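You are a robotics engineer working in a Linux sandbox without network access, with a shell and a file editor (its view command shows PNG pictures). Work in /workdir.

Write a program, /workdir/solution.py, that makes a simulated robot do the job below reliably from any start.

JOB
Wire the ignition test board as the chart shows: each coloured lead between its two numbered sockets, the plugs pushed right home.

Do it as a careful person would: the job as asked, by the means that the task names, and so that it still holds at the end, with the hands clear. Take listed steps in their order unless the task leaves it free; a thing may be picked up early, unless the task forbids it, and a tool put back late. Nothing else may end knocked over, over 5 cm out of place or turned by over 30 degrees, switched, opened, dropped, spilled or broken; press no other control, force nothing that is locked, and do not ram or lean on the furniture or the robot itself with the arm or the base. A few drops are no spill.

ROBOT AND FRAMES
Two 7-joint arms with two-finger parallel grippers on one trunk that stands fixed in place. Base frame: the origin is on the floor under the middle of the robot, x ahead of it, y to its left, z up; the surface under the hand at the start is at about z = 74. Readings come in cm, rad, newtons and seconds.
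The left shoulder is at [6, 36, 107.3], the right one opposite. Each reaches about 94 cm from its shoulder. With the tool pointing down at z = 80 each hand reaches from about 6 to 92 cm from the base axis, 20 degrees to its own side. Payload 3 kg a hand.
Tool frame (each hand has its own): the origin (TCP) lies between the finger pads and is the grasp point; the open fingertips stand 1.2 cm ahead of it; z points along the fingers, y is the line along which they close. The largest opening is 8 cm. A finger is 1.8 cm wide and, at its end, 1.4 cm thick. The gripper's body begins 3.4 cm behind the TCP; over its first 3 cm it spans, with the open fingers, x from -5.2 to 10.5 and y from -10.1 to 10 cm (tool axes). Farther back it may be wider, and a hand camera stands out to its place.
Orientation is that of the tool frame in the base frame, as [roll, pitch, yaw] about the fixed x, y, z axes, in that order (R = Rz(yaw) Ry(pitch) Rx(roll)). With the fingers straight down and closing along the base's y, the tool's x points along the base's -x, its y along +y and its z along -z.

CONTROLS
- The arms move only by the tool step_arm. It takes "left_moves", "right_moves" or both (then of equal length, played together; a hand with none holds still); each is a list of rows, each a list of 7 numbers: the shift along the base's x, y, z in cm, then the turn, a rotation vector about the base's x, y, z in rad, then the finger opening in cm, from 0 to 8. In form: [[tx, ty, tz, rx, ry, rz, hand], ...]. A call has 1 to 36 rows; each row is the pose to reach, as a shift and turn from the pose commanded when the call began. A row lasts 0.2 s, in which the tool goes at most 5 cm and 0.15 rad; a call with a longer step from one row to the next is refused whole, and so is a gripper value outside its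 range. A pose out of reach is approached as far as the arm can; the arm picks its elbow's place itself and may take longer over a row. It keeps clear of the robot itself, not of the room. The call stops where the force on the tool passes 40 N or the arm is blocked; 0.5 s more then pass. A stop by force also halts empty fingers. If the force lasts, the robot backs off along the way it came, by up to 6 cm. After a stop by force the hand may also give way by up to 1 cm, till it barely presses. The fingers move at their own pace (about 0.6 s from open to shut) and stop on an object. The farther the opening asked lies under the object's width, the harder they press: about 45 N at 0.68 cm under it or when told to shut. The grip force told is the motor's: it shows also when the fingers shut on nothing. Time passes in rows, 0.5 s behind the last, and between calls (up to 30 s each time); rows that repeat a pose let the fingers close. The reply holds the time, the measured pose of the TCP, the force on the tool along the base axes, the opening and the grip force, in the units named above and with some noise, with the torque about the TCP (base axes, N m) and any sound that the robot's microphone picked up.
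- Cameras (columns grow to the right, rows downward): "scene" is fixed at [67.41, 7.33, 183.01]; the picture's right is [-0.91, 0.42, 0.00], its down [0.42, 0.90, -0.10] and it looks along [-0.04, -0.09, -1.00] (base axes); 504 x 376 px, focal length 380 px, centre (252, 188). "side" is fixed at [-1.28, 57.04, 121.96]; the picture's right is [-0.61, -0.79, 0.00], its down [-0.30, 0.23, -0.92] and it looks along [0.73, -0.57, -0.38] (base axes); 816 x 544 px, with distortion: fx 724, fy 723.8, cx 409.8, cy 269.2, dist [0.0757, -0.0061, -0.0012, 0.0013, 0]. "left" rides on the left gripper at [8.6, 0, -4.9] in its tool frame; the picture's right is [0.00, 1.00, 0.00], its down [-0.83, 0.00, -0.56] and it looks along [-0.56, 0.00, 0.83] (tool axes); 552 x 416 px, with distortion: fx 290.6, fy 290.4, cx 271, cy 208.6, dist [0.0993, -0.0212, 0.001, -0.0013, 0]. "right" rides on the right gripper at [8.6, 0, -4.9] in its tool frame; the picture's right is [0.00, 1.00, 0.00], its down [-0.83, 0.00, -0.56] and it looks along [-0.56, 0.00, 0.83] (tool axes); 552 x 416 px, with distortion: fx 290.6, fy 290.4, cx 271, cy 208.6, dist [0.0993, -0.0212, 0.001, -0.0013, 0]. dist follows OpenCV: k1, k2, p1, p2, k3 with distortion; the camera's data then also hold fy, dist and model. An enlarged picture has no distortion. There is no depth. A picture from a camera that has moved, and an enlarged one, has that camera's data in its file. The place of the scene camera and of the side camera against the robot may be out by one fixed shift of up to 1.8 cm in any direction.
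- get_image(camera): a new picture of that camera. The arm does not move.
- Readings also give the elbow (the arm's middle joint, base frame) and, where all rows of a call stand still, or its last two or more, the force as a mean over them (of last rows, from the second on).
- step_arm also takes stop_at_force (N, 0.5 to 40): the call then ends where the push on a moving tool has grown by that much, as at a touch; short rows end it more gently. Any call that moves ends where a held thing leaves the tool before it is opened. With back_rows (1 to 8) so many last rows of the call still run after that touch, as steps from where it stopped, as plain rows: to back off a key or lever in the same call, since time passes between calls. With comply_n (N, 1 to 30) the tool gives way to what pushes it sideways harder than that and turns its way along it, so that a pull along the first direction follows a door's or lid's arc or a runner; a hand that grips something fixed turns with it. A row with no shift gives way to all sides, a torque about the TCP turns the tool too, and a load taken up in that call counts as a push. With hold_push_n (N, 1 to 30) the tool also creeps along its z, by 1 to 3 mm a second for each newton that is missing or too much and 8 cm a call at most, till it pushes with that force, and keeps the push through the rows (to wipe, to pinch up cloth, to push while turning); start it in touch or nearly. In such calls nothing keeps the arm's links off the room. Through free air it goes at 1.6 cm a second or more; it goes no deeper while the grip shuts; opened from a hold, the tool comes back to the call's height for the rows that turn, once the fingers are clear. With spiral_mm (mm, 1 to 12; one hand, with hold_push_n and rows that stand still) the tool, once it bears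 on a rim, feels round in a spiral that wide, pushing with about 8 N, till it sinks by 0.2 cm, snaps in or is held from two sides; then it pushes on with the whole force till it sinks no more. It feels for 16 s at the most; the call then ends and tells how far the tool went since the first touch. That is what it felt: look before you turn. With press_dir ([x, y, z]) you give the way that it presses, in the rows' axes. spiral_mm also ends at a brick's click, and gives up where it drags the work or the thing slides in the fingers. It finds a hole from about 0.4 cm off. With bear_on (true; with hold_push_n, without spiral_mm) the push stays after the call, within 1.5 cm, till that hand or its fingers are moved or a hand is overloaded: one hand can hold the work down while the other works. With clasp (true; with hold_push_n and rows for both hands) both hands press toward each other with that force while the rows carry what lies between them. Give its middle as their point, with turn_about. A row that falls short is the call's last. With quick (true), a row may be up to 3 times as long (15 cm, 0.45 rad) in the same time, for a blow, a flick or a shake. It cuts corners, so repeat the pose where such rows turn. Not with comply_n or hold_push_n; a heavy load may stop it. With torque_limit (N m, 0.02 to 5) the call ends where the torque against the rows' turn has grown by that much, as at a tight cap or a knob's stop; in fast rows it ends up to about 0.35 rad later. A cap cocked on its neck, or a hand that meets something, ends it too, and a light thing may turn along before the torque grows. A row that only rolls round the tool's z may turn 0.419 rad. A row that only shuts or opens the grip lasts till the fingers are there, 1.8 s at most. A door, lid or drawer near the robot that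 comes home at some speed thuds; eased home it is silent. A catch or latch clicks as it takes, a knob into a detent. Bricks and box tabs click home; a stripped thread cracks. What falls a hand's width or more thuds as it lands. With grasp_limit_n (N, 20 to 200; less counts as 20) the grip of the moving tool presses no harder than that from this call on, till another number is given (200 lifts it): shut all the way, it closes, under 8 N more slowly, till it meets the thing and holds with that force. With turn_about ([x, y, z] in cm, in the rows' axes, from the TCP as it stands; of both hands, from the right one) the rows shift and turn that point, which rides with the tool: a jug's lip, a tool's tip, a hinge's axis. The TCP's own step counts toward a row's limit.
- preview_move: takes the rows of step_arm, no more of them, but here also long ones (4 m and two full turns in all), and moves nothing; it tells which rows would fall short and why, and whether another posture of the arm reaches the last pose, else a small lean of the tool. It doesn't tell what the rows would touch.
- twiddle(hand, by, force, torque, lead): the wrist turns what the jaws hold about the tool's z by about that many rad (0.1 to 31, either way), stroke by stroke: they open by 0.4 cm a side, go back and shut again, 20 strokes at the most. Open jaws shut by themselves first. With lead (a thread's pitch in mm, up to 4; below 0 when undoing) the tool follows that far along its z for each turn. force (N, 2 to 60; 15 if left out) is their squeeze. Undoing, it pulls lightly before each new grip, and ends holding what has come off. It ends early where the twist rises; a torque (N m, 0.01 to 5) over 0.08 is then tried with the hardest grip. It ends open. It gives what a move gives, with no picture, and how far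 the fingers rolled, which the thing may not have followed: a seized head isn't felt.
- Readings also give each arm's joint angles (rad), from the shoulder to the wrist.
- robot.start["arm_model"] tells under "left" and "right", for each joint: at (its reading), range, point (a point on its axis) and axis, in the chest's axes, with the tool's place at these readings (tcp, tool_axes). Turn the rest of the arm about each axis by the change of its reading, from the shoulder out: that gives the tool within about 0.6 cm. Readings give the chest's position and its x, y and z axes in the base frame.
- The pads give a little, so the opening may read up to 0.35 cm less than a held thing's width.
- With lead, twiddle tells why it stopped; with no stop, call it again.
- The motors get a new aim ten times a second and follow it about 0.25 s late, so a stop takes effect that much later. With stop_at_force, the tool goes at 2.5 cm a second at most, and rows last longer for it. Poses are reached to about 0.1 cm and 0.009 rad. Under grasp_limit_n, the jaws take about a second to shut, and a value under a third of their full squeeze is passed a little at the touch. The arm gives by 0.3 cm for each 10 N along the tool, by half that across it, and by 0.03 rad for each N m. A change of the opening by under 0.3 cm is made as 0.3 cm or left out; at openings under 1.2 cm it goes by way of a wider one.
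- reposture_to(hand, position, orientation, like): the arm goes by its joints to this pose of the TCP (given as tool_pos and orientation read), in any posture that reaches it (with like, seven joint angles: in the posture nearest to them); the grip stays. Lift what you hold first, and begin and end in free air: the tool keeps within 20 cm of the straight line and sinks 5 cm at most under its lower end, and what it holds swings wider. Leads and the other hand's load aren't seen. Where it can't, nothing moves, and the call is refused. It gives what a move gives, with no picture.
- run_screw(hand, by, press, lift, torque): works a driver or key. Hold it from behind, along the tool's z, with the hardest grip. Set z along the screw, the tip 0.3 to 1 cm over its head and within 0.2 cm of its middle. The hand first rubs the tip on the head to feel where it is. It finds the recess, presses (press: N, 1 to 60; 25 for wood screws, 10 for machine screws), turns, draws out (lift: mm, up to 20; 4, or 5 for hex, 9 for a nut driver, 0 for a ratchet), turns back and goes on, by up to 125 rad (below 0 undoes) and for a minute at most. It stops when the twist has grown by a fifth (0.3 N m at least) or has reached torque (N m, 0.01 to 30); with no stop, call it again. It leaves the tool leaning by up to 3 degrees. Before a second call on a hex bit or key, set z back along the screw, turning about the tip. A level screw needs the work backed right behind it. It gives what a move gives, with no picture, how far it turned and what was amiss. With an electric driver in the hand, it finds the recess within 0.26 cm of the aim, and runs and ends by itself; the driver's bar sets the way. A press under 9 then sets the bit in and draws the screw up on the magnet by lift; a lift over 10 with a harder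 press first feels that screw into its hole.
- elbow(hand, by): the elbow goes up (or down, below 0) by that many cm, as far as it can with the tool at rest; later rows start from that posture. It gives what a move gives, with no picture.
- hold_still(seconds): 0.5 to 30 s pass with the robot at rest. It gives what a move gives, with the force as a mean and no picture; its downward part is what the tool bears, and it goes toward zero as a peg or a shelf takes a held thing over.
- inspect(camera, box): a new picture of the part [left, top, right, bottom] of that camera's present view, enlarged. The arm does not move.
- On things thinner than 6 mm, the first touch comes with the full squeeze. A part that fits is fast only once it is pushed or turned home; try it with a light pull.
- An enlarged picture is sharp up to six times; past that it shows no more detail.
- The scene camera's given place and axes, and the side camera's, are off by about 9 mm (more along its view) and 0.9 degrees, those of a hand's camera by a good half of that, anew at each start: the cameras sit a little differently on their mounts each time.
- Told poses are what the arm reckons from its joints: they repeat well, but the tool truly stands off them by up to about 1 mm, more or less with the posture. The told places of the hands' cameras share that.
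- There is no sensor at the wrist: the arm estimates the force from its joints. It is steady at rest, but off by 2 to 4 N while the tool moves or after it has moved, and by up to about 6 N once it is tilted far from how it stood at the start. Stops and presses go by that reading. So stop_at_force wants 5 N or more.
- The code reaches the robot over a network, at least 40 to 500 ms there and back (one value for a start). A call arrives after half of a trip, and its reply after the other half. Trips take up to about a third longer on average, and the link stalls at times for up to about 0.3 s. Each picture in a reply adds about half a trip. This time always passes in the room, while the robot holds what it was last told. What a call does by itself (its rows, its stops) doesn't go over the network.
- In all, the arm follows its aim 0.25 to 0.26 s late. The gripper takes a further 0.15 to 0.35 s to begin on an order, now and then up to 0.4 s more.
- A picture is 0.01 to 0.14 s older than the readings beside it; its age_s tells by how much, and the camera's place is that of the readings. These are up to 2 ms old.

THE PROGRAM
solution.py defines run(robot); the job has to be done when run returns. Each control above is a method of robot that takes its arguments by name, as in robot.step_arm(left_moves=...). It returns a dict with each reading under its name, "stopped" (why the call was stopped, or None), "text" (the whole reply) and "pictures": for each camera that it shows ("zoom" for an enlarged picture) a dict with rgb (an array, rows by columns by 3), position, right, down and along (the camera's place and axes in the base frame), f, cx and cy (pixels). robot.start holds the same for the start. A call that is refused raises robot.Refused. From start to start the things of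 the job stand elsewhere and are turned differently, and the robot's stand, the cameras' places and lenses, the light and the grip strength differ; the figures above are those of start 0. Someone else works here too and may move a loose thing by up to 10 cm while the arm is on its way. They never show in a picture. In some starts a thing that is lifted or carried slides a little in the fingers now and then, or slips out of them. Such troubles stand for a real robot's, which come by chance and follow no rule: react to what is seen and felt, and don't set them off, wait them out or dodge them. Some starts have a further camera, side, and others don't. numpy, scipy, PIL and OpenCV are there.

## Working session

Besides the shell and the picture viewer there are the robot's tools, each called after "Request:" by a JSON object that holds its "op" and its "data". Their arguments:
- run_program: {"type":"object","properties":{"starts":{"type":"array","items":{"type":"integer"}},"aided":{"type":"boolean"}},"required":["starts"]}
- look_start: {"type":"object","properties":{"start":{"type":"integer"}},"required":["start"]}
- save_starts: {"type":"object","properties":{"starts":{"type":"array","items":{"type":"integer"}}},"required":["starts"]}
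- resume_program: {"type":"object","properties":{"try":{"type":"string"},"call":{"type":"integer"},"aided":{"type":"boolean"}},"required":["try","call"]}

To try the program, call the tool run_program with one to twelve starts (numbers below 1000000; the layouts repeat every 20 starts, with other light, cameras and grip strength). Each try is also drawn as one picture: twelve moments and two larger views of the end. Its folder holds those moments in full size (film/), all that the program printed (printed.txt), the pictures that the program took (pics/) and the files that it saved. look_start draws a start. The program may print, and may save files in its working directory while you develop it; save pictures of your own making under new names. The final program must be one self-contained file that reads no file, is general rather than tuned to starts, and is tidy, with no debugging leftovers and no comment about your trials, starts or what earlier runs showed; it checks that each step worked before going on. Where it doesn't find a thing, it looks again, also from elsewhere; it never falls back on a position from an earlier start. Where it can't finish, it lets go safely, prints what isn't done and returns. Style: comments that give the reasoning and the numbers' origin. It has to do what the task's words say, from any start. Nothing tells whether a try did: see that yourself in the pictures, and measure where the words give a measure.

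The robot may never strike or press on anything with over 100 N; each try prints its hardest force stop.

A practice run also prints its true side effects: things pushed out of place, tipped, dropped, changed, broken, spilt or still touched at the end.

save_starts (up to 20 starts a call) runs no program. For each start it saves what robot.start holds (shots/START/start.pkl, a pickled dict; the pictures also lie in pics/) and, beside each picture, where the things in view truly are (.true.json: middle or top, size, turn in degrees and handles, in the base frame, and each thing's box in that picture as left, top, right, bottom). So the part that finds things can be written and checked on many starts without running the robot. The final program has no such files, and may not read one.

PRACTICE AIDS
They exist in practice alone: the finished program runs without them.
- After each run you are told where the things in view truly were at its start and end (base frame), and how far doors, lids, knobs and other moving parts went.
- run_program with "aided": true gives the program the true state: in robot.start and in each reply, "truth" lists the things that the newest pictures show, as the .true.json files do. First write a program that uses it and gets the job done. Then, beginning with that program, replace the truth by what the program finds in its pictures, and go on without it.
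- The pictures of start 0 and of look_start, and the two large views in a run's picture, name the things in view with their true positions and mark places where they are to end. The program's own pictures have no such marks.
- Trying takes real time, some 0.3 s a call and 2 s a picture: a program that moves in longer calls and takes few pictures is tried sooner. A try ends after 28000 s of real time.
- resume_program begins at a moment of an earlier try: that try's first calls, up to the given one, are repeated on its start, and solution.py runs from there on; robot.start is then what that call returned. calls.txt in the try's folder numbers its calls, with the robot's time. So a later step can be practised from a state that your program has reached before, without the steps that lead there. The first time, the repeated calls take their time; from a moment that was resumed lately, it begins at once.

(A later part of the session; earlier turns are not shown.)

```bash
cd /workdir && cat src/a_base.py && cat dev/build.sh && cat dev/hook.py && cat dev/tips2.py
```

```text
"""Wires the ignition test board as its chart shows."""
import collections
import contextlib
import functools
import itertools

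import cv2
import numpy as np
from scipy.optimize import least_squares, linear_sum_assignment
from scipy.sparse.csgraph import dijkstra
from scipy.spatial.distance import cdist
from scipy.spatial.transform import Rotation

UP = np.array([0.0, 0.0, 1.0])


class Trouble(Exception):
    """A step did not work; the caller decides whether to try again."""


class OutOfReach(Trouble):
    """The arm fell short of a pose."""


# ---------------------------------------------------------------- geometry

def turn(axis, degrees):
    return Rotation.from_euler(axis, degrees, degrees=True).as_matrix()


def tool_axes(yaw, lean=0.0):
    """Axes of a tool whose camera looks along the heading `yaw` (degrees).

    With lean 0 the fingers point straight down. A positive lean swings them
    toward the heading and lowers the camera, a negative one raises it.
    """
    return turn("z", yaw) @ turn("y", -lean) @ np.diag([-1.0, 1.0, -1.0])


def yaw_and_lean(pose):
    yaw = heading(pose.axes[:, 1]) - 90
    return yaw, np.degrees(np.arctan2(pose.axes[:, 2] @ level(yaw), -pose.axes[2, 2]))


def unit(v):
    v = np.asarray(v, float)
    return v / np.maximum(np.linalg.norm(v, axis=-1, keepdims=True), 1e-9)


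def dot(a, b):
    return np.sum(a * b, axis=-1)


def heading(v):
    return np.degrees(np.arctan2(v[1], v[0]))


def level(degrees):
    """Horizontal unit vectors with these headings."""
    angle = np.radians(degrees)
    return np.stack([np.cos(angle), np.sin(angle), 0 * angle], axis=-1)


class Frame:
    """A place and three axes, given in the base frame."""

    def __init__(self, origin, axes):
        self.origin = np.array(origin, float)
        self.axes = np.array(axes, float)

    def to_base(self, points):
        return np.asarray(points, float) @ self.axes.T + self.origin

    def to_local(self, points):
        return (np.asarray(points, float) - self.origin) @ self.axes

    def shifted(self, by):
        return Frame(self.origin + by, self.axes)

    @staticmethod
    def placing(local_point, at, axes):
        """The frame with these axes that has its point `local_point` at `at`."""
        return Frame(np.asarray(at, float) - axes @ np.asarray(local_point, float), axes)


def grid(xs, ys, z=0.0):
    """Points of a plane as an array of len(xs) rows and len(ys) columns."""
    x, y = np.meshgrid(xs, ys, indexing="ij")
    return np.stack([x, y, np.full(x.shape, z)], axis=-1)


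def disc(outer, inner=-1.0):
    """Structuring element: a disc or a ring, radii in pixels."""
    reach = np.arange(-int(outer), int(outer) + 1)
    r = np.hypot(*np.meshgrid(reach, reach))
    return ((r <= outer) & (r > inner)).astype(np.uint8)


def corners(low, high):
    return np.array(list(itertools.product(*zip(low, high))), float)


def wrap(degrees, middle=0.0):
    """The same angle within half a turn of `middle`."""
    return (degrees - middle + 180) % 360 - 180 + middle


def ramp(value, low, high):
    return np.clip((value - low) / (high - low), 0, 1)


def climb(score, start, steps, rounds, reach=2):
    """Best parameters near `start` and their score, by a grid that halves each round.

    `score` rates many parameter rows at once.
    """
    best, steps = np.array(start, float), np.array(steps, float)
    for _ in range(rounds):
        offsets = np.array(list(itertools.product(range(-reach, reach + 1), repeat=len(best))))
        trials = best + offsets * steps
        values = score(trials)
        best, steps, reach = trials[values.argmax()], steps / 2, min(reach, 2)
    return best, values.max()


# ---------------------------------------------------------------- pictures

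HUES = ("red", "blue", "yellow", "green")
COLOURS = HUES + ("white", "black")


def hue_maps(relative):
    """Likeness to each hue and to no hue at all, and the log brightness.

    Colours come relative to the cream of the socket blocks, which takes out the
    camera's cast. In log(R/G), log(G/B) the wood then lies at (0.17, 0.2), red at
    (0.9, 0), blue (-0.35, -0.6), yellow (0.1, 0.9), green (-0.7, 0.4), and white and
    black near (-0.04, -0.08). The limits lie about half way between.
    """
    logs = np.log(relative + 0.04).astype(np.float32)
    u, v = logs[..., 0] - logs[..., 1], logs[..., 1] - logs[..., 2]
    return {"red": ramp(u - abs(v), 0.25, 0.6),
            "blue": ramp(-v - 0.3 * u, 0.3, 0.5),
            "yellow": ramp(v - abs(u - 0.1), 0.3, 0.58),
            "green": ramp(v - 2 * u, 0.3, 0.7) * ramp(-u, 0.1, 0.25),
            "plain": 1 - ramp(np.hypot(u + 0.04, v + 0.08), 0.17, 0.29)}, logs.mean(axis=-1)


class View:
    """A hand camera's picture, with the error of the camera's mount taken out."""

    def __init__(self, picture, hand):
        self.rgb = picture["rgb"].astype(np.float32)
        told = np.array([picture["right"], picture["down"], picture["along"]], float).T
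        self.told = Frame(picture["position"], Rotation.from_matrix(told).as_matrix())
        self.focal = np.array([picture["f"], picture.get("fy", picture["f"])])
        self.centre = np.array([picture["cx"], picture["cy"]])
        self.dist = np.array(picture.get("dist", np.zeros(5)), float)
        self.hand, self.tool, self.opening = hand, hand.pose, hand.width
        self.correct(hand.mount_error)

    def correct(self, error):
        self.camera = Frame(self.told.to_base(error[:3]),
                            self.told.axes @ Rotation.from_rotvec(error[3:]).as_matrix())

    def project(self, points):
        """Pixels of base-frame points; far outside the picture for those not in view."""
        q = self.camera.to_local(points)
        depth = np.maximum(q[..., 2], 1e-6)
        x, y = q[..., 0] / depth, q[..., 1] / depth
        r2 = np.minimum(x * x + y * y, 2.5)  # the lens polynomial folds back farther out
        k1, k2, p1, p2, k3 = self.dist
        radial = 1 + r2 * (k1 + r2 * (k2 + r2 * k3))
        bent = np.stack([x * radial + 2 * p1 * x * y + p2 * (r2 + 2 * x * x),
                         y * radial + 2 * p2 * x * y + p1 * (r2 + 2 * y * y)], axis=-1)
        return np.where(r2[..., None] < 2.5, bent * self.focal + self.centre, -1e4)

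    def sample(self, image, points):
        """Values of `image` (laid out like the picture) at these points; NaN outside."""
        pixels = self.project(points).astype(np.float32)
        flat = pixels.reshape(-1, 2)
        padded = np.pad(flat, ((0, -len(flat) % 256), (0, 0))).reshape(-1, 256, 2)
        values = cv2.remap(image, padded, None, cv2.INTER_LINEAR, borderValue=(np.nan,) * 4)
        return values.reshape(-1, *image.shape[2:])[:len(flat)].reshape(
            pixels.shape[:-1] + image.shape[2:])

    def without_fingers(self, image):
        """A copy of `image` with NaN where the camera's own fingers are."""
        hidden = np.zeros(image.shape[:2], np.uint8)
        for side in (-1, 1):
            inner = self.opening / 2 - 0.2
            finger = np.vstack([corners((-1.1, inner, 1.4), (1.1, inner + 1.9, -0.7)),
                                corners((-1.4, inner, -2.2), (1.4, inner + 3.1, -3.4))])
            pixels = self.project(self.tool.to_base(finger * (1, side, 1)))
            pixels = pixels[pixels[:, 0] > -1e3].astype(np.int32)
            cv2.fillConvexPoly(hidden, cv2.convexHull(pixels), 1)
        result = image.copy()
        result[hidden > 0] = np.nan
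        return result

    def grey(self):
        return self.without_fingers(self.rgb.mean(axis=2))

    def tints(self):
        """For each lead colour and for "wood", how much each pixel looks like it, 0 to 1."""
        relative = (self.rgb / self.hand.cream).astype(np.float32)
        hues, light = hue_maps(relative)
        wood = 1.001 - np.max(list(hues.values()), axis=0)

        def of_wood(image):     # white and black count against the wood near by
            return cv2.blur(image * wood, (121, 121)) / cv2.blur(wood, (121, 121))

        light -= of_wood(light)
        # Blur takes the plain hue from a thin white cord, but leaves it bright. Shaded wood
        # is as dark as a glint on black plastic, but keeps half of its red over its blue.
        warmth = relative[..., 0] - 0.887 * relative[..., 2]
        warmth /= np.maximum(of_wood(warmth), 0.02)
        plain, hueless = hues.pop("plain"), 1 - np.max(list(hues.values()), axis=0)
        hues.update(white=np.maximum(plain * ramp(light, 0.1, 0.35), hueless * ramp(light, 0.35, 0.7)),
                    black=hueless * ramp(warmth, 0.57, 0.25) * ramp(light, 0.2, -0.1), wood=wood)
        return {name: self.without_fingers(cv2.GaussianBlur(image, (0, 0), 0.7))
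                for name, image in hues.items()}


# ---------------------------------------------------------------- the robot

ROW_SHIFT = 4.5     # cm a row; the robot allows 5
ROW_TURN = 0.135    # rad a row; the robot allows 0.15
ROW_ROLL = 0.35     # rad a row about the fingers' own axis; the robot allows 0.419
CARRY = 3.0         # cm a row with a lead in the hand; faster would whip its far end about
MAX_ROWS = 36
SHOULDER = np.array([6.0, 36.0, 107.3])
# How near to its shoulder the wrist can come before the elbow joint is at its stop: with
# the fingers on the bench, and at the worst height. Nearer, the arm lurches or sticks.
NEAREST_REACH, NEAREST_WRIST = 28.0, 31.5
FINGERTIP = 1.2                         # ahead of the grasp point
CAMERA = np.array([8.6, 0.0, -4.9])     # in the tool frame
WRIST = np.array([0.0, 0.0, -21.0])


def plain_posture(swing, shoulder, elbow):
    """Joint angles with the elbow on top, the fingers down and the camera ahead."""
    return np.array([swing, shoulder, 0, elbow, 0, np.pi - shoulder - elbow, swing])


class Hand:
    """One arm with its gripper and camera. `side` is 1 for the left, -1 for the right."""

    def __init__(self, robot, name, side):
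        self.robot, self.name, self.side = robot, name, side
        self.shoulder = SHOULDER * (1, side, 1)
        self.reading = robot.start
        self.opening = min(8.0, self.width)
        self.mount_error = np.zeros(6)
        self.cream = np.full(3, 200.0)  # how its camera sees the socket blocks
        self.other = None
        self.heard_pop = False          # the sound of a plug that leaves its socket
        self.stuck = False              # its joints' stops bar the way
        self.view = View(robot.start["pictures"][name], self)

    @property
    def pose(self):
        return Frame(self.reading[self.name + "_tool_pos"],
                     Rotation.from_euler("xyz", self.reading[self.name + "_orientation"]).as_matrix())

    @property
    def width(self):
        return self.reading[self.name + "_width"]

    @property
    def force(self):
        return np.array(self.reading[self.name + "_contact_force"])

    @property
    def joints(self):
        return self.reading[self.name + "_joint angles"]

    def heard(self, sound):
        return any(line.startswith("heard") and sound in line
                   for line in self.reading["text"].splitlines())

    def call(self, control, **arguments):
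        try:
            self.reading = self.other.reading = control(**arguments)
        except self.robot.Refused as refusal:
            raise Trouble(f"{self.name} hand: {refusal}") from refusal
        if self.heard("pop"):
            self.heard_pop = True
            note("POP", self.pose.origin, self.width)
        return self.reading

    def check_reached(self, goal):
        short = "out of reach" in self.reading["text"] and self.distance_to(goal) > 0.5
        # With the sixth joint bent backward, the wrist is about to run into its stops.
        self.stuck = short and "at its end" in self.reading["text"] or self.joints[5] < -0.2
        if short:
            raise OutOfReach(f"the {self.name} hand cannot reach {np.round(goal.origin)}")

    def path(self, targets, speed):
        """Poses, one a row, along straight lines through the targets."""
        poses, last = [], self.pose
        for target in targets:
            shift = target.origin - last.origin
            spin = Rotation.from_matrix(target.axes @ last.axes.T).as_rotvec()
            rolls = not shift.any() and np.allclose(target.axes[:, 2], last.axes[:, 2])
            count = max(1, int(np.ceil(max(
                np.linalg.norm(shift) / speed,
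                np.linalg.norm(spin) / (ROW_ROLL if rolls else ROW_TURN)))))
            poses += [Frame(last.origin + shift * k / count,
                            Rotation.from_rotvec(spin * k / count).as_matrix() @ last.axes)
                      for k in range(1, count + 1)]
            last = target
        return poses

    def rows(self, poses):
        start = self.pose
        return [[*map(float, pose.origin - start.origin),
                 *map(float, Rotation.from_matrix(pose.axes @ start.axes.T).as_rotvec()),
                 float(self.opening)] for pose in poses]

    def move(self, *targets, opening=None, speed=ROW_SHIFT):
        """Goes through the targets in free air; raises Trouble if it does not get there."""
        if opening is not None:
            self.opening = opening
        poses = self.path(targets, speed)
        while poses:
            rows = self.rows(poses[:MAX_ROWS])
            # A row's turn is a rotation vector, which flips over at half a turn.
            rows = rows[:1] + list(itertools.takewhile(
                lambda row: np.linalg.norm(row[3:6]) < 2.9, rows[1:]))
            reply = self.call(self.robot.step_arm, **{self.name + "_moves": rows})
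            goal, poses = poses[len(rows) - 1], poses[len(rows):]
            if reply["stopped"]:
                raise Trouble(f"{self.name} hand: {reply['stopped']}")
            self.check_reached(goal)
            if poses:
                poses = self.path(poses[:1], ROW_SHIFT) + poses[1:]

    def reach(self, place):
        return np.linalg.norm((place - self.shoulder)[:2])

    def cramp(self, pose):
        """By how much a pose folds the arm up too tightly."""
        return max(0.0, NEAREST_WRIST - self.reach(pose.to_base(WRIST)))

    def eased(self, pose):
        """The pose with the lean nearest to its own that does not cramp the arm."""
        yaw, lean = yaw_and_lean(pose)
        return min((Frame(pose.origin, tool_axes(yaw, lean + change))
                    for change in sorted(range(-20, 11), key=abs)), key=self.cramp)

    def easiest_yaw(self, place):
        """The middle of the wrist's range there; it turns 164 degrees either way."""
        return heading(place - self.shoulder) - 45 * self.side

    def wrist_turn(self, pose):
        return abs(wrap(yaw_and_lean(pose)[0] - self.easiest_yaw(pose.origin)))

    def travel(self, *targets, **options):
        """Like move, but the wrist turns the way round that its range allows."""
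        def values(pose):
            yaw, lean = yaw_and_lean(pose)
            return np.array([*pose.origin, wrap(yaw, self.easiest_yaw(pose.origin)), lean])

        poses = []
        for start, end in itertools.pairwise(map(values, (self.pose, *targets))):
            parts = int(abs(end - start)[3:].max() / 50) + 1
            poses += [Frame(step[:3], tool_axes(*step[3:]))
                      for step in np.linspace(start, end, parts + 1)[1:]]
        self.move(*poses, **options)

    def raise_elbow(self):
        """The arm lets its elbow stray aside, which winds it up; this puts it back on top."""
        aside = unit(np.cross(UP, self.pose.to_base(WRIST) - self.shoulder))
        off = (self.reading[self.name + "_elbow"] - self.shoulder) @ aside
        # Past a quarter turn of the third joint, the way up would wind it further.
        if abs(off) > 5 and abs(self.joints[2]) < 1.4:
            with contextlib.suppress(Trouble):
                self.call(self.robot.elbow, hand=self.name, by=25)
            note("elbow", self.name, off, (self.reading[self.name + "_elbow"] - self.shoulder) @ aside, self.joints)

    def pose_at(self, joints):
        """The tool's pose at these joint angles, by the arm's model."""
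        model = self.robot.start["arm_model"][self.name]
        pose = Frame(model["tcp"], np.transpose(model["tool_axes"]))
        for k in reversed(range(len(joints))):
            spin = Rotation.from_rotvec((joints[k] - model["at"][k]) * unit(model["axis"][k]))
            pose = Frame(model["point"][k] + spin.apply(pose.origin - model["point"][k]),
                         spin.as_matrix() @ pose.axes)
        return pose.shifted(self.reading["chest position"])

    def reposture(self, joints):
        """Goes to these angles by the joints, unless the robot refuses that."""
        pose = self.pose_at(joints)
        with contextlib.suppress(Trouble):
            self.call(self.robot.reposture_to, hand=self.name, position=pose.origin.tolist(),
                      orientation=Rotation.from_matrix(pose.axes).as_euler("xyz").tolist(),
                      like=joints.tolist())
            self.stuck = False

    def unwind(self, y, limit):
        """Turns the first and third joints back if they have crept against each other.

        They do that whenever the upper arm swings past the vertical, and in the end they
        run into their stops. The tool strays least if the cure starts near the place where
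        the upper arm is upright, and ends there: 43.3 cm from the shoulder, by the arm's model.
        """
        joints = plain_posture(np.arcsin((y - self.shoulder[1]) / 43.3), 0, 2.62)
        for above in (8, 5):
            if abs(self.joints[2]) > limit:
                note("unwind", self.name, self.joints)
                (self.travel if abs(self.pose.axes[2, 1]) < 0.5 else self.move)(
                    Frame(self.pose_at(joints).origin + (-3, 0, above), tool_axes(0)), speed=CARRY)
                self.reposture(joints)
                note("unwound", self.joints, self.pose.origin)

    def distance_to(self, target):
        """How far the hand is from a pose; a turn counts as its arc at 5 cm."""
        spin = Rotation.from_matrix(target.axes @ self.pose.axes.T).magnitude()
        return max(np.linalg.norm(target.origin - self.pose.origin), 5 * spin)

    def settle(self, target, within=0.05):
        """A move ends some 0.1 cm off; repeating it takes that out."""
        for _ in range(2):
            if self.distance_to(target) > within:
                self.move(target)

    def grip(self, opening):
        self.opening = opening
        still = [0.0] * 6 + [float(opening)]
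        self.call(self.robot.step_arm, **{self.name + "_moves": [still, still]})
        return self.width

    def feel(self, *targets, force, step=0.5):
        """Moves slowly through the targets; True if that force stopped it on the way."""
        poses = self.path(targets, step)[:MAX_ROWS]
        reply = self.call(self.robot.step_arm, stop_at_force=force,
                          **{self.name + "_moves": self.rows(poses)})
        if not reply["stopped"]:
            self.check_reached(poses[-1])
        return bool(reply["stopped"])

    def look(self):
        picture = self.robot.get_image(camera=self.name)["pictures"][self.name]
        self.view = View(picture, self)
        return self.view

    def zoom(self, point, span):
        """An enlarged picture that is `span` cm high at that point."""
        last = self.view
        last.correct(self.mount_error)
        point = last.tool.to_base(self.pose.to_local(point))  # the camera rides with the tool
        size = np.array(last.rgb.shape[1::-1], float)
        scale = span * last.focal[1] / last.camera.to_local(point)[2] / size[1]
        half = size * np.clip(scale, 1 / 6, 0.9) / 2
        middle = np.clip(last.project(point), half, size - half - 1)
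        box = [int(v) for v in (*(middle - half), *(middle + half))]
        return View(self.robot.inspect(camera=self.name, box=box)["pictures"]["zoom"], self)

    def upright(self, place):
        """A pose on the way out of a strong lean, which keeps the wrist off the wall and chart."""
        return Frame(place, tool_axes(45 * self.side, -10))

    def home(self):
        """In front of its own shoulder, clear of the bench and of the other arm."""
        return Frame((42, 40 * self.side, 102), tool_axes(0))

#!/bin/sh
# usage: build.sh [extra files]  -> solution.py with the development hook
cd /workdir && cat src/*.py "$@" dev/hook.py > solution.py && python3 -m py_compile solution.py

# ---- development only: records every reply, sends prints to a file
import sys as _sys, pickle as _pickle, time as _time, traceback as _tb, os as _os
np.set_printoptions(precision=3, suppress=True, linewidth=170)
class _Rec:
    def __init__(s, robot):
        s._r = robot; s.start = robot.start; s.Refused = robot.Refused; s.n = 0; s.f = open('rec.pkl', 'wb'); s.t = 0; s.truth = robot.start.get('truth')
        s.put('start', {}, robot.start)
    def put(s, name, kw, r):
        r = dict(r)
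        if 'pictures' in r: r['pictures'] = {c: {k: v for k, v in p.items() if k != 'rgb'} for c, p in r['pictures'].items()}
        _pickle.dump((s.n, name, kw, r), s.f); s.f.flush()
    def __getattr__(s, name):
        def f(**kw):
            r = getattr(s._r, name)(**kw); s.n += 1; s.put(name, kw, r); s.t = r.get('t', s.t)
            if s.t > CAP: raise KeyboardInterrupt
            if r.get('pictures'): s.truth = r.get('truth')
            return r
        return f
REC = None; CAP = 2200
def note(*a):
    print(f'[{REC.n} {REC.t:.0f}s]' if REC else '', *[round(float(v), 3) if isinstance(v, (float, np.floating)) else v for v in a])
def true_plugs(colour):
    return [(t['centre'], t['tilt']) for t in (REC.truth or []) if t['name'] == colour + ' plug'] if REC else []
def save_cal(board, hands, chart):
    _pickle.dump((board.origin, board.axes, {h.name: h.mount_error for h in hands}, {h.name: h.cream for h in hands}, chart.origin, chart.axes), open('cal.pkl', 'wb'))
_run = run
def run(robot):
    global REC
    out = _sys.stdout; _sys.stdout = open('my.txt', 'w', buffering=1); REC = _Rec(robot); t0 = _time.process_time()
    try: _run(REC)
    except KeyboardInterrupt: print('CAPPED'); print('CAPPED', file=out)
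    except Exception:
        _tb.print_exc(file=_sys.stdout); print('CRASH', _tb.format_exc()[-300:], file=out)
    print('cpu', round(_time.process_time() - t0, 1)); _sys.stdout = out
import sys; sys.path.insert(0,'/workdir/dev')
from tips import *
import multiprocessing as mp
m=module()
def load(c,cache={}):
    run=c['run']
    if run not in cache:
        cache.clear(); cache[run]=records(run),pickle.load(open(f'/workdir/runs/{run}/cal.pkl','rb'))
    recs,(o,ax,err,cream,co,cax)=cache[run]
    n=c['n']; _,name,kw,r=recs[n]; r=with_rgb(run,recs[n]); h=kw['camera']
    last=next(x[3] for x in recs[n::-1] if 'left_tool_pos' in x[3])
    hand=m.Hand.__new__(m.Hand); hand.name=h; hand.reading=last; hand.mount_error=np.array(err[h]); hand.cream=cream[h]
    v=m.View(list(r['pictures'].values())[0],hand)
    hole=m.Frame(o,ax).to_base((*m.SOCKETS[c['socket']],0))
    return v,hand,hole
def rim(view,hole,R,gap):
    image=np.log(cv2.GaussianBlur(view.rgb,(0,0),1.5)+20); around=m.level(np.arange(0,360,12))
    def score(t):
        mid=hole+np.c_[t,0*t[:,0]][:,None]
        o,i=(view.sample(image,mid+r*around) for r in (R+gap,R-gap))
        step=np.maximum(np.nan_to_num(o-i).mean(axis=-1),0)
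        return (step/(step+0.1)).mean(axis=1)
    b,v=m.climb(score,(0,0),(0.03,0.03),3,reach=14)
    return b,v
def work(c):
    v,hand,hole=load(c)
    return [np.r_[rim(v,hole,R,g)] for R,g in ((.33,.05),(.35,.05),(.37,.05),(.39,.05),(.35,.08))]
if __name__=='__main__':
    C=cases()
    with mp.Pool(6) as p: O=np.array(p.map(work,C,chunksize=16))
    pickle.dump((C,O),open('/tmp/holes.pkl','wb'))
    S=np.array([c['seen'] is not None for c in C]); T=np.array([c['seen'][:2] for c in C if c['seen'] is not None])
    for k in range(O.shape[1]):
        d=np.linalg.norm(O[S,k,:2]-T,axis=1); print(k,'score',np.percentile(O[S,k,2],[0,1,5,50]),'diff',np.percentile(d,[50,90,99,100]),'unseen',np.percentile(O[~S,k,2],[10,25,50,75,90]))
```

```bash
cd /workdir && cat src/b_survey.py src/c_chart.py src/d_room.py
```

```text
# ---------------------------------------------------------------- the board

# The board's make, measured in pictures. Its frame has the origin in the mouth of
# socket 9, x toward the chart and y to the left.
SOCKETS = {1: (8, 16.2), 2: (8, 12.8), 3: (8, 9.4), 4: (9.8, -1.7), 5: (8, -13.2),
           6: (0, 14.5), 7: (0, 11.1), 8: (0, 3.4), 9: (0, 0), 10: (0, -3.4),
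           11: (0, -6.8), 12: (0, -13.2)}
HOLES = np.array([(*xy, 0.0) for xy in SOCKETS.values()])
SOCKET_HEIGHT = 4.0                         # above the bench
PLATE = ((-3.0, -18.4), (17.8, 18.8))       # low and high corner
BLOCK = ((-2.7, -1.7), (1.3, 1.7))          # the cream block round each hole


def rough_board(view, bench_z):
    """The board's frame to about a centimetre, from the pattern of cream blocks."""
    step = 0.4
    xs, ys = np.arange(15, 90, step), np.arange(-55, 55, step)
    plan = view.sample(view.grey(), grid(xs, ys, bench_z + SOCKET_HEIGHT))
    plan = np.nan_to_num(plan, nan=np.nanmedian(plan))
    reach = np.arange(-24, 24, step)
    middle = np.array([4.0, 0.0, 0.0])
    best = (0.0, None)
    for yaw in range(-45, 46, 3):
        local = (grid(reach, reach) @ turn("z", yaw) + middle)[..., :2]
        plate = np.all((local > PLATE[0]) & (local < (12, PLATE[1][1])), axis=-1)
        beside = local[..., None, :] - HOLES[:, :2]
        cream = np.all((beside > BLOCK[0]) & (beside < BLOCK[1]), axis=-1).any(axis=-1)
        pattern = ((cream - cream[plate].mean()) * plate).astype(np.float32)
        # Normalised by the picture's spread over the plate alone.
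        total, mean, square = (cv2.filter2D(image, -1, kernel) for image, kernel in (
            (plan, pattern), (plan, plate / plate.sum()), (plan * plan, plate / plate.sum())))
        match = total / np.sqrt(np.maximum(square - mean * mean, 100)
                                * plate.sum() * np.sum(pattern ** 2))
        i, j = np.unravel_index(match.argmax(), match.shape)
        if match[i, j] > best[0]:
            best = (match[i, j], Frame.placing(middle, (xs[i], ys[j], bench_z + SOCKET_HEIGHT),
                                               turn("z", yaw)))
    note("rough", best[0])
    return best[1] if best[0] > 0.45 else None


def spot_contrast(plan, step, radius):
    """How much darker a full disc is than the whole ring round it, from 0 to 1.

    Strokes of print are too thin to fill the disc, or they cross the ring.
    """
    plan = np.nan_to_num(plan, nan=0.0)
    inside = cv2.dilate(plan, disc(0.45 * radius / step))
    ring = cv2.erode(plan, disc(2.0 * radius / step, 1.6 * radius / step))
    return np.maximum(ring - inside, 0) / np.maximum(ring, 30)


def hole_middle(view, guess, search):
    """Middle of the socket hole near `guess`, in that level plane, or None."""
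    step = 0.025
    reach = np.arange(-search - 0.7, search + 0.7, step)
    points = guess + grid(reach, reach)
    plan = view.sample(view.grey(), points)
    contrast = spot_contrast(cv2.GaussianBlur(plan, (0, 0), 1), step, 0.33)
    away = np.linalg.norm(points - guess, axis=-1)
    contrast[away > search] = 0
    if contrast.max() < 0.15:
        return None
    middle = points[contrast > 0.7 * contrast.max()].mean(axis=0)
    for _ in range(3):
        away = np.linalg.norm(points - middle, axis=-1)
        cream = np.nanmedian(plan[(away > 0.5) & (away < 0.65)])
        inside = np.nanmedian(plan[away < 0.2])
        # Saturating early keeps glints on the metal rim from pulling the middle aside.
        dark = np.nan_to_num(np.clip(2 * (cream - plan) / (cream - inside) - 0.4, 0, 1))
        dark *= away < 0.5
        if not dark.any():
            return None
        middle = np.average(points.reshape(-1, 3), axis=0, weights=dark.ravel())
    return middle


def see_holes(view, board):
    """(socket index, pixel) of the holes in a picture, the board being known roughly."""
    step, search = 0.06, 2.5
    xs, ys = np.arange(-4, 14, step), np.arange(-18, 21, step)
    plan = view.sample(view.grey(), board.to_base(grid(xs, ys)))
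    contrast = cv2.dilate(spot_contrast(plan, step, 0.33), disc(0.4 / step))
    # One shift has to explain all the holes, so that none is taken for its neighbour.
    n = int(search / step)
    cells = np.round((HOLES[:, :2] - (xs[0], ys[0])) / step).astype(int)
    votes = sum(contrast[i - n:i + n + 1, j - n:j + n + 1] for i, j in cells)
    votes = cv2.GaussianBlur(votes, (0, 0), 0.2 / step)
    shift = (np.array(np.unravel_index(votes.argmax(), votes.shape)) - n) * step
    middles = [hole_middle(view, board.to_base(hole + (*shift, 0)), 0.7) for hole in HOLES]
    return [(index, view.project(middle)) for index, middle in enumerate(middles)
            if middle is not None]


def adjust(board, sightings, hands):
    """Fits the board's frame and both camera mounts to all sightings of the holes."""
    def unpack(x):
        for hand, error in zip(hands, x[4:].reshape(-1, 6)):
            hand.mount_error = error.copy()
        return Frame(x[:3], turn("z", x[3]))

    def misses(x):
        holes = unpack(x).to_base(HOLES)
        parts = []
        for view, seen in sightings:
            view.correct(view.hand.mount_error)
            indices, pixels = zip(*seen)
            parts.append((view.project(holes[list(indices)]) - pixels).ravel())
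        # The task gives the mounts' error as about 0.5 cm and 0.5 degrees.
        prior = x[4:] / np.tile([0.5] * 3 + [0.009] * 3, len(hands))
        return np.concatenate(parts + [0.3 * prior])

    first = np.concatenate([board.origin, [heading(board.axes[:, 0])]]
                           + [hand.mount_error for hand in hands])
    fit = least_squares(misses, first, loss="soft_l1", f_scale=0.5, x_scale="jac")
    return unpack(fit.x), np.sqrt(np.mean(np.minimum(fit.fun ** 2, 4)))


# Tool place over the board (x, y toward the hand's own side, z), yaw and lean of the
# pictures that calibrate a camera. Only wide turns about two axes tell the mount's
# offset from the board's place.
CALIBRATION_POSES = [((4, 0, 20), 0, -28), ((3, 7, 13), 0, 10), ((5, -3, 14), 55, 0),
                     ((5, 4, 16), -60, -10), ((6, 12, 14), -105, 0)]


def survey_board(hands):
    """Finds the board, and calibrates both hand cameras on its holes."""
    bench_z = 74.0  # as the task states; the fit below refines it
    board = None
    for y, lean in ((0, -10), (15, -20), (-15, -20), (0, 5)):
        hands[0].move(Frame((36, y, 108), tool_axes(0, lean)), opening=8)
        board = rough_board(hands[0].look(), bench_z)
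        if board is not None:
            break
    if board is None:
        raise Trouble("the board is not to be seen")

    views = []
    for nudge in (0, 3):
        for hand in hands:
            for (x, y, z), yaw, lean in CALIBRATION_POSES:
                pose = Frame(board.to_base((x, (y + nudge) * hand.side, z + nudge)),
                             tool_axes(yaw * hand.side, lean))
                hand.move(pose, pose)
                views.append(hand.look())
            hand.move(hand.home())
        # A mount that is far out hides some holes at first; each fit brings more in.
        for _ in range(3):
            for view in views:
                view.correct(view.hand.mount_error)
            sightings = [(view, see_holes(view, board)) for view in views]
            sightings = [(view, seen) for view, seen in sightings if len(seen) >= 3]
            if sightings:
                board, error = adjust(board, sightings, hands)
        counts = [sum(len(seen) for view, seen in sightings if view.hand is hand)
                  for hand in hands]
        note("board", board.origin, heading(board.axes[:, 0]), counts, error, [hand.mount_error for hand in hands])
        if min(counts) >= 30 and error < 0.8:  # pixels; the arm's own error makes up to 0.5
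            for hand in hands:
                cream = np.vstack([view.sample(view.rgb, board.to_base(HOLES + (0.8, 0.8, 0)))
                                   for view in views if view.hand is hand])
                # The darker ones, since a camera may be at its limit on the brightest.
                hand.cream = np.nanpercentile(cream, 25, axis=0)
            return board
    raise Trouble("the board's sockets could not be made out")

# ---------------------------------------------------------------- the chart

# The chart's frame has the origin in the middle of its foot, x up the sheet and y to
# the left. Its diagram is a plan of the board with a dot for each socket. The sizes
# are measured in pictures.
CHART_SIZE = (30.0, 42.0)
CHART_LEAN = 18
WALL_BEHIND_CHART = 11.2    # the chart stands against the wall
DOTS = HOLES * (0.915, 1, 0) + (13.8, -0.37, 0)
AROUND = level(np.arange(0, 360, 45))


def chart_frame(x, y, yaw, bench_z):
    return Frame((x, y, bench_z), turn("z", yaw) @ turn("y", CHART_LEAN - 90))


def dot_contrast(view, grey, places, axes):
    """How much darker than the paper round them dots at these places are, from 0 to 1."""
    inside, ring = (view.sample(grey, places[..., None, :] + radius * AROUND[1::2] @ axes.T)
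                    for radius in (0.27, 0.85))  # slantwise, where no line leaves a dot
    return np.nan_to_num(np.clip(1 - inside.mean(axis=-1) / ring.min(axis=-1), 0, 1))


def find_chart(view, board):
    """The chart's frame, from the pattern of its dots, or None."""
    grey = cv2.GaussianBlur(view.grey(), (0, 0), 1)
    bench_z = board.origin[2] - SOCKET_HEIGHT

    def score(trials):
        values = np.zeros(len(trials))
        for yaw in np.unique(trials[:, 2]):
            these = trials[:, 2] == yaw
            chart = chart_frame(0, 0, yaw, bench_z)
            places = chart.to_base(DOTS) + (trials[these] * (1, 1, 0))[:, None]
            values[these] = dot_contrast(view, grey, places, chart.axes).mean(axis=1)
        return values

    behind = board.to_base((22, 0, 0))  # the search covers 7 cm round this, and 10 degrees
    best, value = climb(score, (*behind[:2], 0), (0.35, 0.35, 0.5), 3, reach=20)
    note("chart", best - (*behind[:2], 0), value)
    return chart_frame(*best, bench_z) if value > 0.35 else None


def line_colours(view, chart, dot_place):
    """How well each lead colour fits the line that leaves a dot of the diagram."""
    reach = np.arange(-1.2, 1.2, 0.04)
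    patch = dot_place + grid(reach, reach)
    plan = np.nan_to_num(view.sample(view.grey(), chart.to_base(patch)), nan=255)
    round_dark = cv2.filter2D(plan, -1, disc(0.48 / 0.04).astype(np.float32))
    middle = patch.reshape(-1, 3)[round_dark.argmin()]
    paper = np.median(view.sample(view.rgb, chart.to_base(middle + 0.85 * AROUND[1::2])), axis=0)
    # Cuts across the four ways out, on both sides of the outline of the dot's box.
    # A dot's radius is 0.5 cm, and a line is 0.3 cm wide inside its casing.
    ways, across = AROUND[::2, None], np.roll(AROUND[::2], 1, axis=0)[:, None]
    cuts = np.stack([view.sample(view.rgb, chart.to_base(
        middle + ways * np.array([[0.65], [1.0]]) + across * offset))
        for offset in np.arange(-7, 8) * 0.05]) / paper
    hues, light = hue_maps(cuts)
    core = light[6:9].mean(axis=0)
    casing = np.maximum(light[:6].min(axis=0), light[9:].min(axis=0))
    fits = {colour: hues[colour][6:9].mean(axis=0) for colour in HUES}
    plain = 1 - np.max(list(fits.values()), axis=0)
    fits["white"] = plain * ramp(core - casing, 0.05, 0.25) * ramp(core, -0.6, -0.3)
    fits["black"] = plain * ramp(-core, 0.4, 0.8)
    return np.nan_to_num([fits[colour].min(axis=1).max() for colour in COLOURS])


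def read_chart(hands, board):
    """The chart's frame, and the two sockets of each colour."""
    for hand, x, z, lean in ((hands[0], 3, 22, 42), (hands[1], 2, 22, 42), (hands[1], 5, 20, 45)):
        pose = Frame(board.to_base((x, 0, z)), tool_axes(0, lean))
        hand.move(pose, pose)
        chart = find_chart(hand.look(), board)
        fits = np.zeros((len(DOTS), len(COLOURS)))
        if chart is not None:
            for half in (DOTS[:, 1] > 1, DOTS[:, 1] <= 1):
                view = hand.zoom(chart.to_base((DOTS[half].min(0) + DOTS[half].max(0)) / 2), 17)
                fits[half] = [line_colours(view, chart, place) for place in DOTS[half]]
        hand.move(hand.home())
        # Each colour has two ends and each socket takes one.
        dots, ends = linear_sum_assignment(np.repeat(fits, 2, axis=1), maximize=True)
        note("fits", fits[dots, ends // 2].round(2), np.sort(fits, axis=1)[:, -2].round(2))
        if fits[dots, ends // 2].min() > 0.4:
            numbers = np.array(list(SOCKETS))
            return chart, {colour: [int(number) for number in numbers[ends // 2 == k]]
                           for k, colour in enumerate(COLOURS)}
    raise Trouble("the chart could not be read")

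# ---------------------------------------------------------------- what is in the way

# The board's parts in its frame, measured in pictures: low corner, high corner, round?
BOARD_PARTS = [((*PLATE[0], -4), (*PLATE[1], -2.1), False),
               ((9.5, 8.8, -4), (17.5, 16.8, 0), True),         # stator
               ((1.5, 9.6, -4), (4.8, 16, 0), False),           # heat sink
               ((1.7, -5.8, -4), (6, 2.4, 0), False),           # ignition unit
               ((11.5, -6, -4), (17, 4, 1.2), False),           # coil
               ((9.6, -17.3, -4), (17.8, -9.1, 2.2), True),     # lamp
               ((2.2, -14.6, -4), (4.4, -11.8, 0.9), False)]    # button, with 0.5 cm to spare
BOARD_PARTS += [(hole + (*BLOCK[0], -4), hole + (*BLOCK[1], 0), False) for hole in HOLES]
BENCH_DEPTH, BENCH_HALF_WIDTH = 38.0, 50.5      # from the wall, and from the chart's middle
NEAREST_X = 39.0                                # nearer, a raised arm folds up too tightly
SILL_DEPTH, SILL_HEIGHT = 10.0, 44.0            # the window sill over the bench


@functools.cache
def hand_shape(opening):
    """Balls (x, y, z, radius in the tool frame) that outline the gripper and wrist."""
    def sheet(xs, ys, z, radius=0.0):
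        return [(x, y, z, radius) for x in xs for y in ys]

    balls = []
    for side in (-1, 1):
        for z, half, thick in ((1.2, 0.9, 1.5), (0.2, 0.9, 1.5), (-0.8, 1.0, 1.6), (-2.2, 1.2, 2.6)):
            balls += sheet((-half, 0, half), side * (opening / 2 + np.linspace(0, thick, 3)), z)
    for z in (-3.4, -6.0, -9.0):
        balls += sheet((-2, -1, 0, 1, 2), np.linspace(-10.2, 10.2, 21), z)
    for z in (-4.5, -8.4):
        balls += sheet((-5.2, -4), (-2.5, -1.2, 0, 1.2, 2.5), z)
    balls += [(9.3, 0, -6.3, 2.3)] + [(0, 0, z, 6.0) for z in (-14, -19, -24)]
    return np.array(balls)


# A plug that is home: who put it there, and where that hand saw the hole.
Seat = collections.namedtuple("Seat", "hand colour hole")


class Bench:
    """Where the board, the chart and the wall are, and which sockets are filled."""

    def __init__(self, board, chart):
        self.board, self.chart, self.z = board, chart, board.origin[2] - SOCKET_HEIGHT
        self.wall = chart.origin[0] + WALL_BEHIND_CHART
        # High up, the hand has to stay out from under the sill; it spans 11.5 cm from its middle.
        self.farthest_x = self.wall - SILL_DEPTH - 12
        self.seated = {}    # socket: Seat
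        room = Frame((self.wall, chart.origin[1], self.z), np.eye(3))
        half = CHART_SIZE[1] / 2
        self.solids = [(board, *part) for part in BOARD_PARTS] + [
            (chart, (0, -half, -20), (CHART_SIZE[0], half, 0.3), False),
            (room, (0, -200, 0), (50, 200, 200), False),
            (room, (-SILL_DEPTH, -200, SILL_HEIGHT), (50, 200, 200), False)]

    def hole(self, socket):
        return self.board.to_base((*SOCKETS[socket], 0))

    def distance(self, points):
        """From each point to the nearest fixed thing or seated plug, but for the bench top."""
        # A seated plug has a body and a boot; the cord above them gives way.
        plugs = [(Frame(self.hole(socket), np.eye(3)), (-r, -r, 0), (r, r, top), True)
                 for socket in self.seated for r, top in ((0.6, 2.7), (0.3, 3.5))]
        nearest = np.inf
        for frame, low, high, is_round in self.solids + plugs:
            half = np.subtract(high, low) / 2
            offset = abs(frame.to_local(points) - low - half)
            if is_round:
                offset[..., 0], offset[..., 1] = np.hypot(offset[..., 0], offset[..., 1]), 0
            outside = offset - half
            nearest = np.minimum(nearest, np.linalg.norm(np.maximum(outside, 0), axis=-1)
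                                 + np.minimum(outside.max(axis=-1), 0))
        return nearest

    def clearance(self, poses, opening):
        """The least room round the hand in any of these poses."""
        balls = hand_shape(opening)
        return (self.distance(np.array([pose.to_base(balls[:, :3]) for pose in poses]))
                - balls[:, 3]).min()

    def is_bare(self, points):
        """Which points are over the bench top and beside everything that stands on it."""
        return ((self.distance(points) > 0.3) & (points[..., 0] > self.wall - BENCH_DEPTH)
                & (abs(points[..., 1] - self.chart.origin[1]) < BENCH_HALF_WIDTH))

    def beside(self, side, x, y, height):
        """A place on one side of the board: from socket 9 ahead and outward, over the bench."""
        return np.array([self.board.origin[0] + x, self.board.origin[1] + side * y, self.z + height])

    def way_down(self, pose):
        """Poses from free air down to a pose on the bench."""
        x = pose.origin[0]
        shift = np.clip(x, NEAREST_X, self.farthest_x) - x
        return [pose.shifted((shift, 0, 16)), pose.shifted((shift, 0, 10)),
                pose.shifted((0.3 * shift, 0, 7)), pose.shifted((0, 0, 3.5)), pose]
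```

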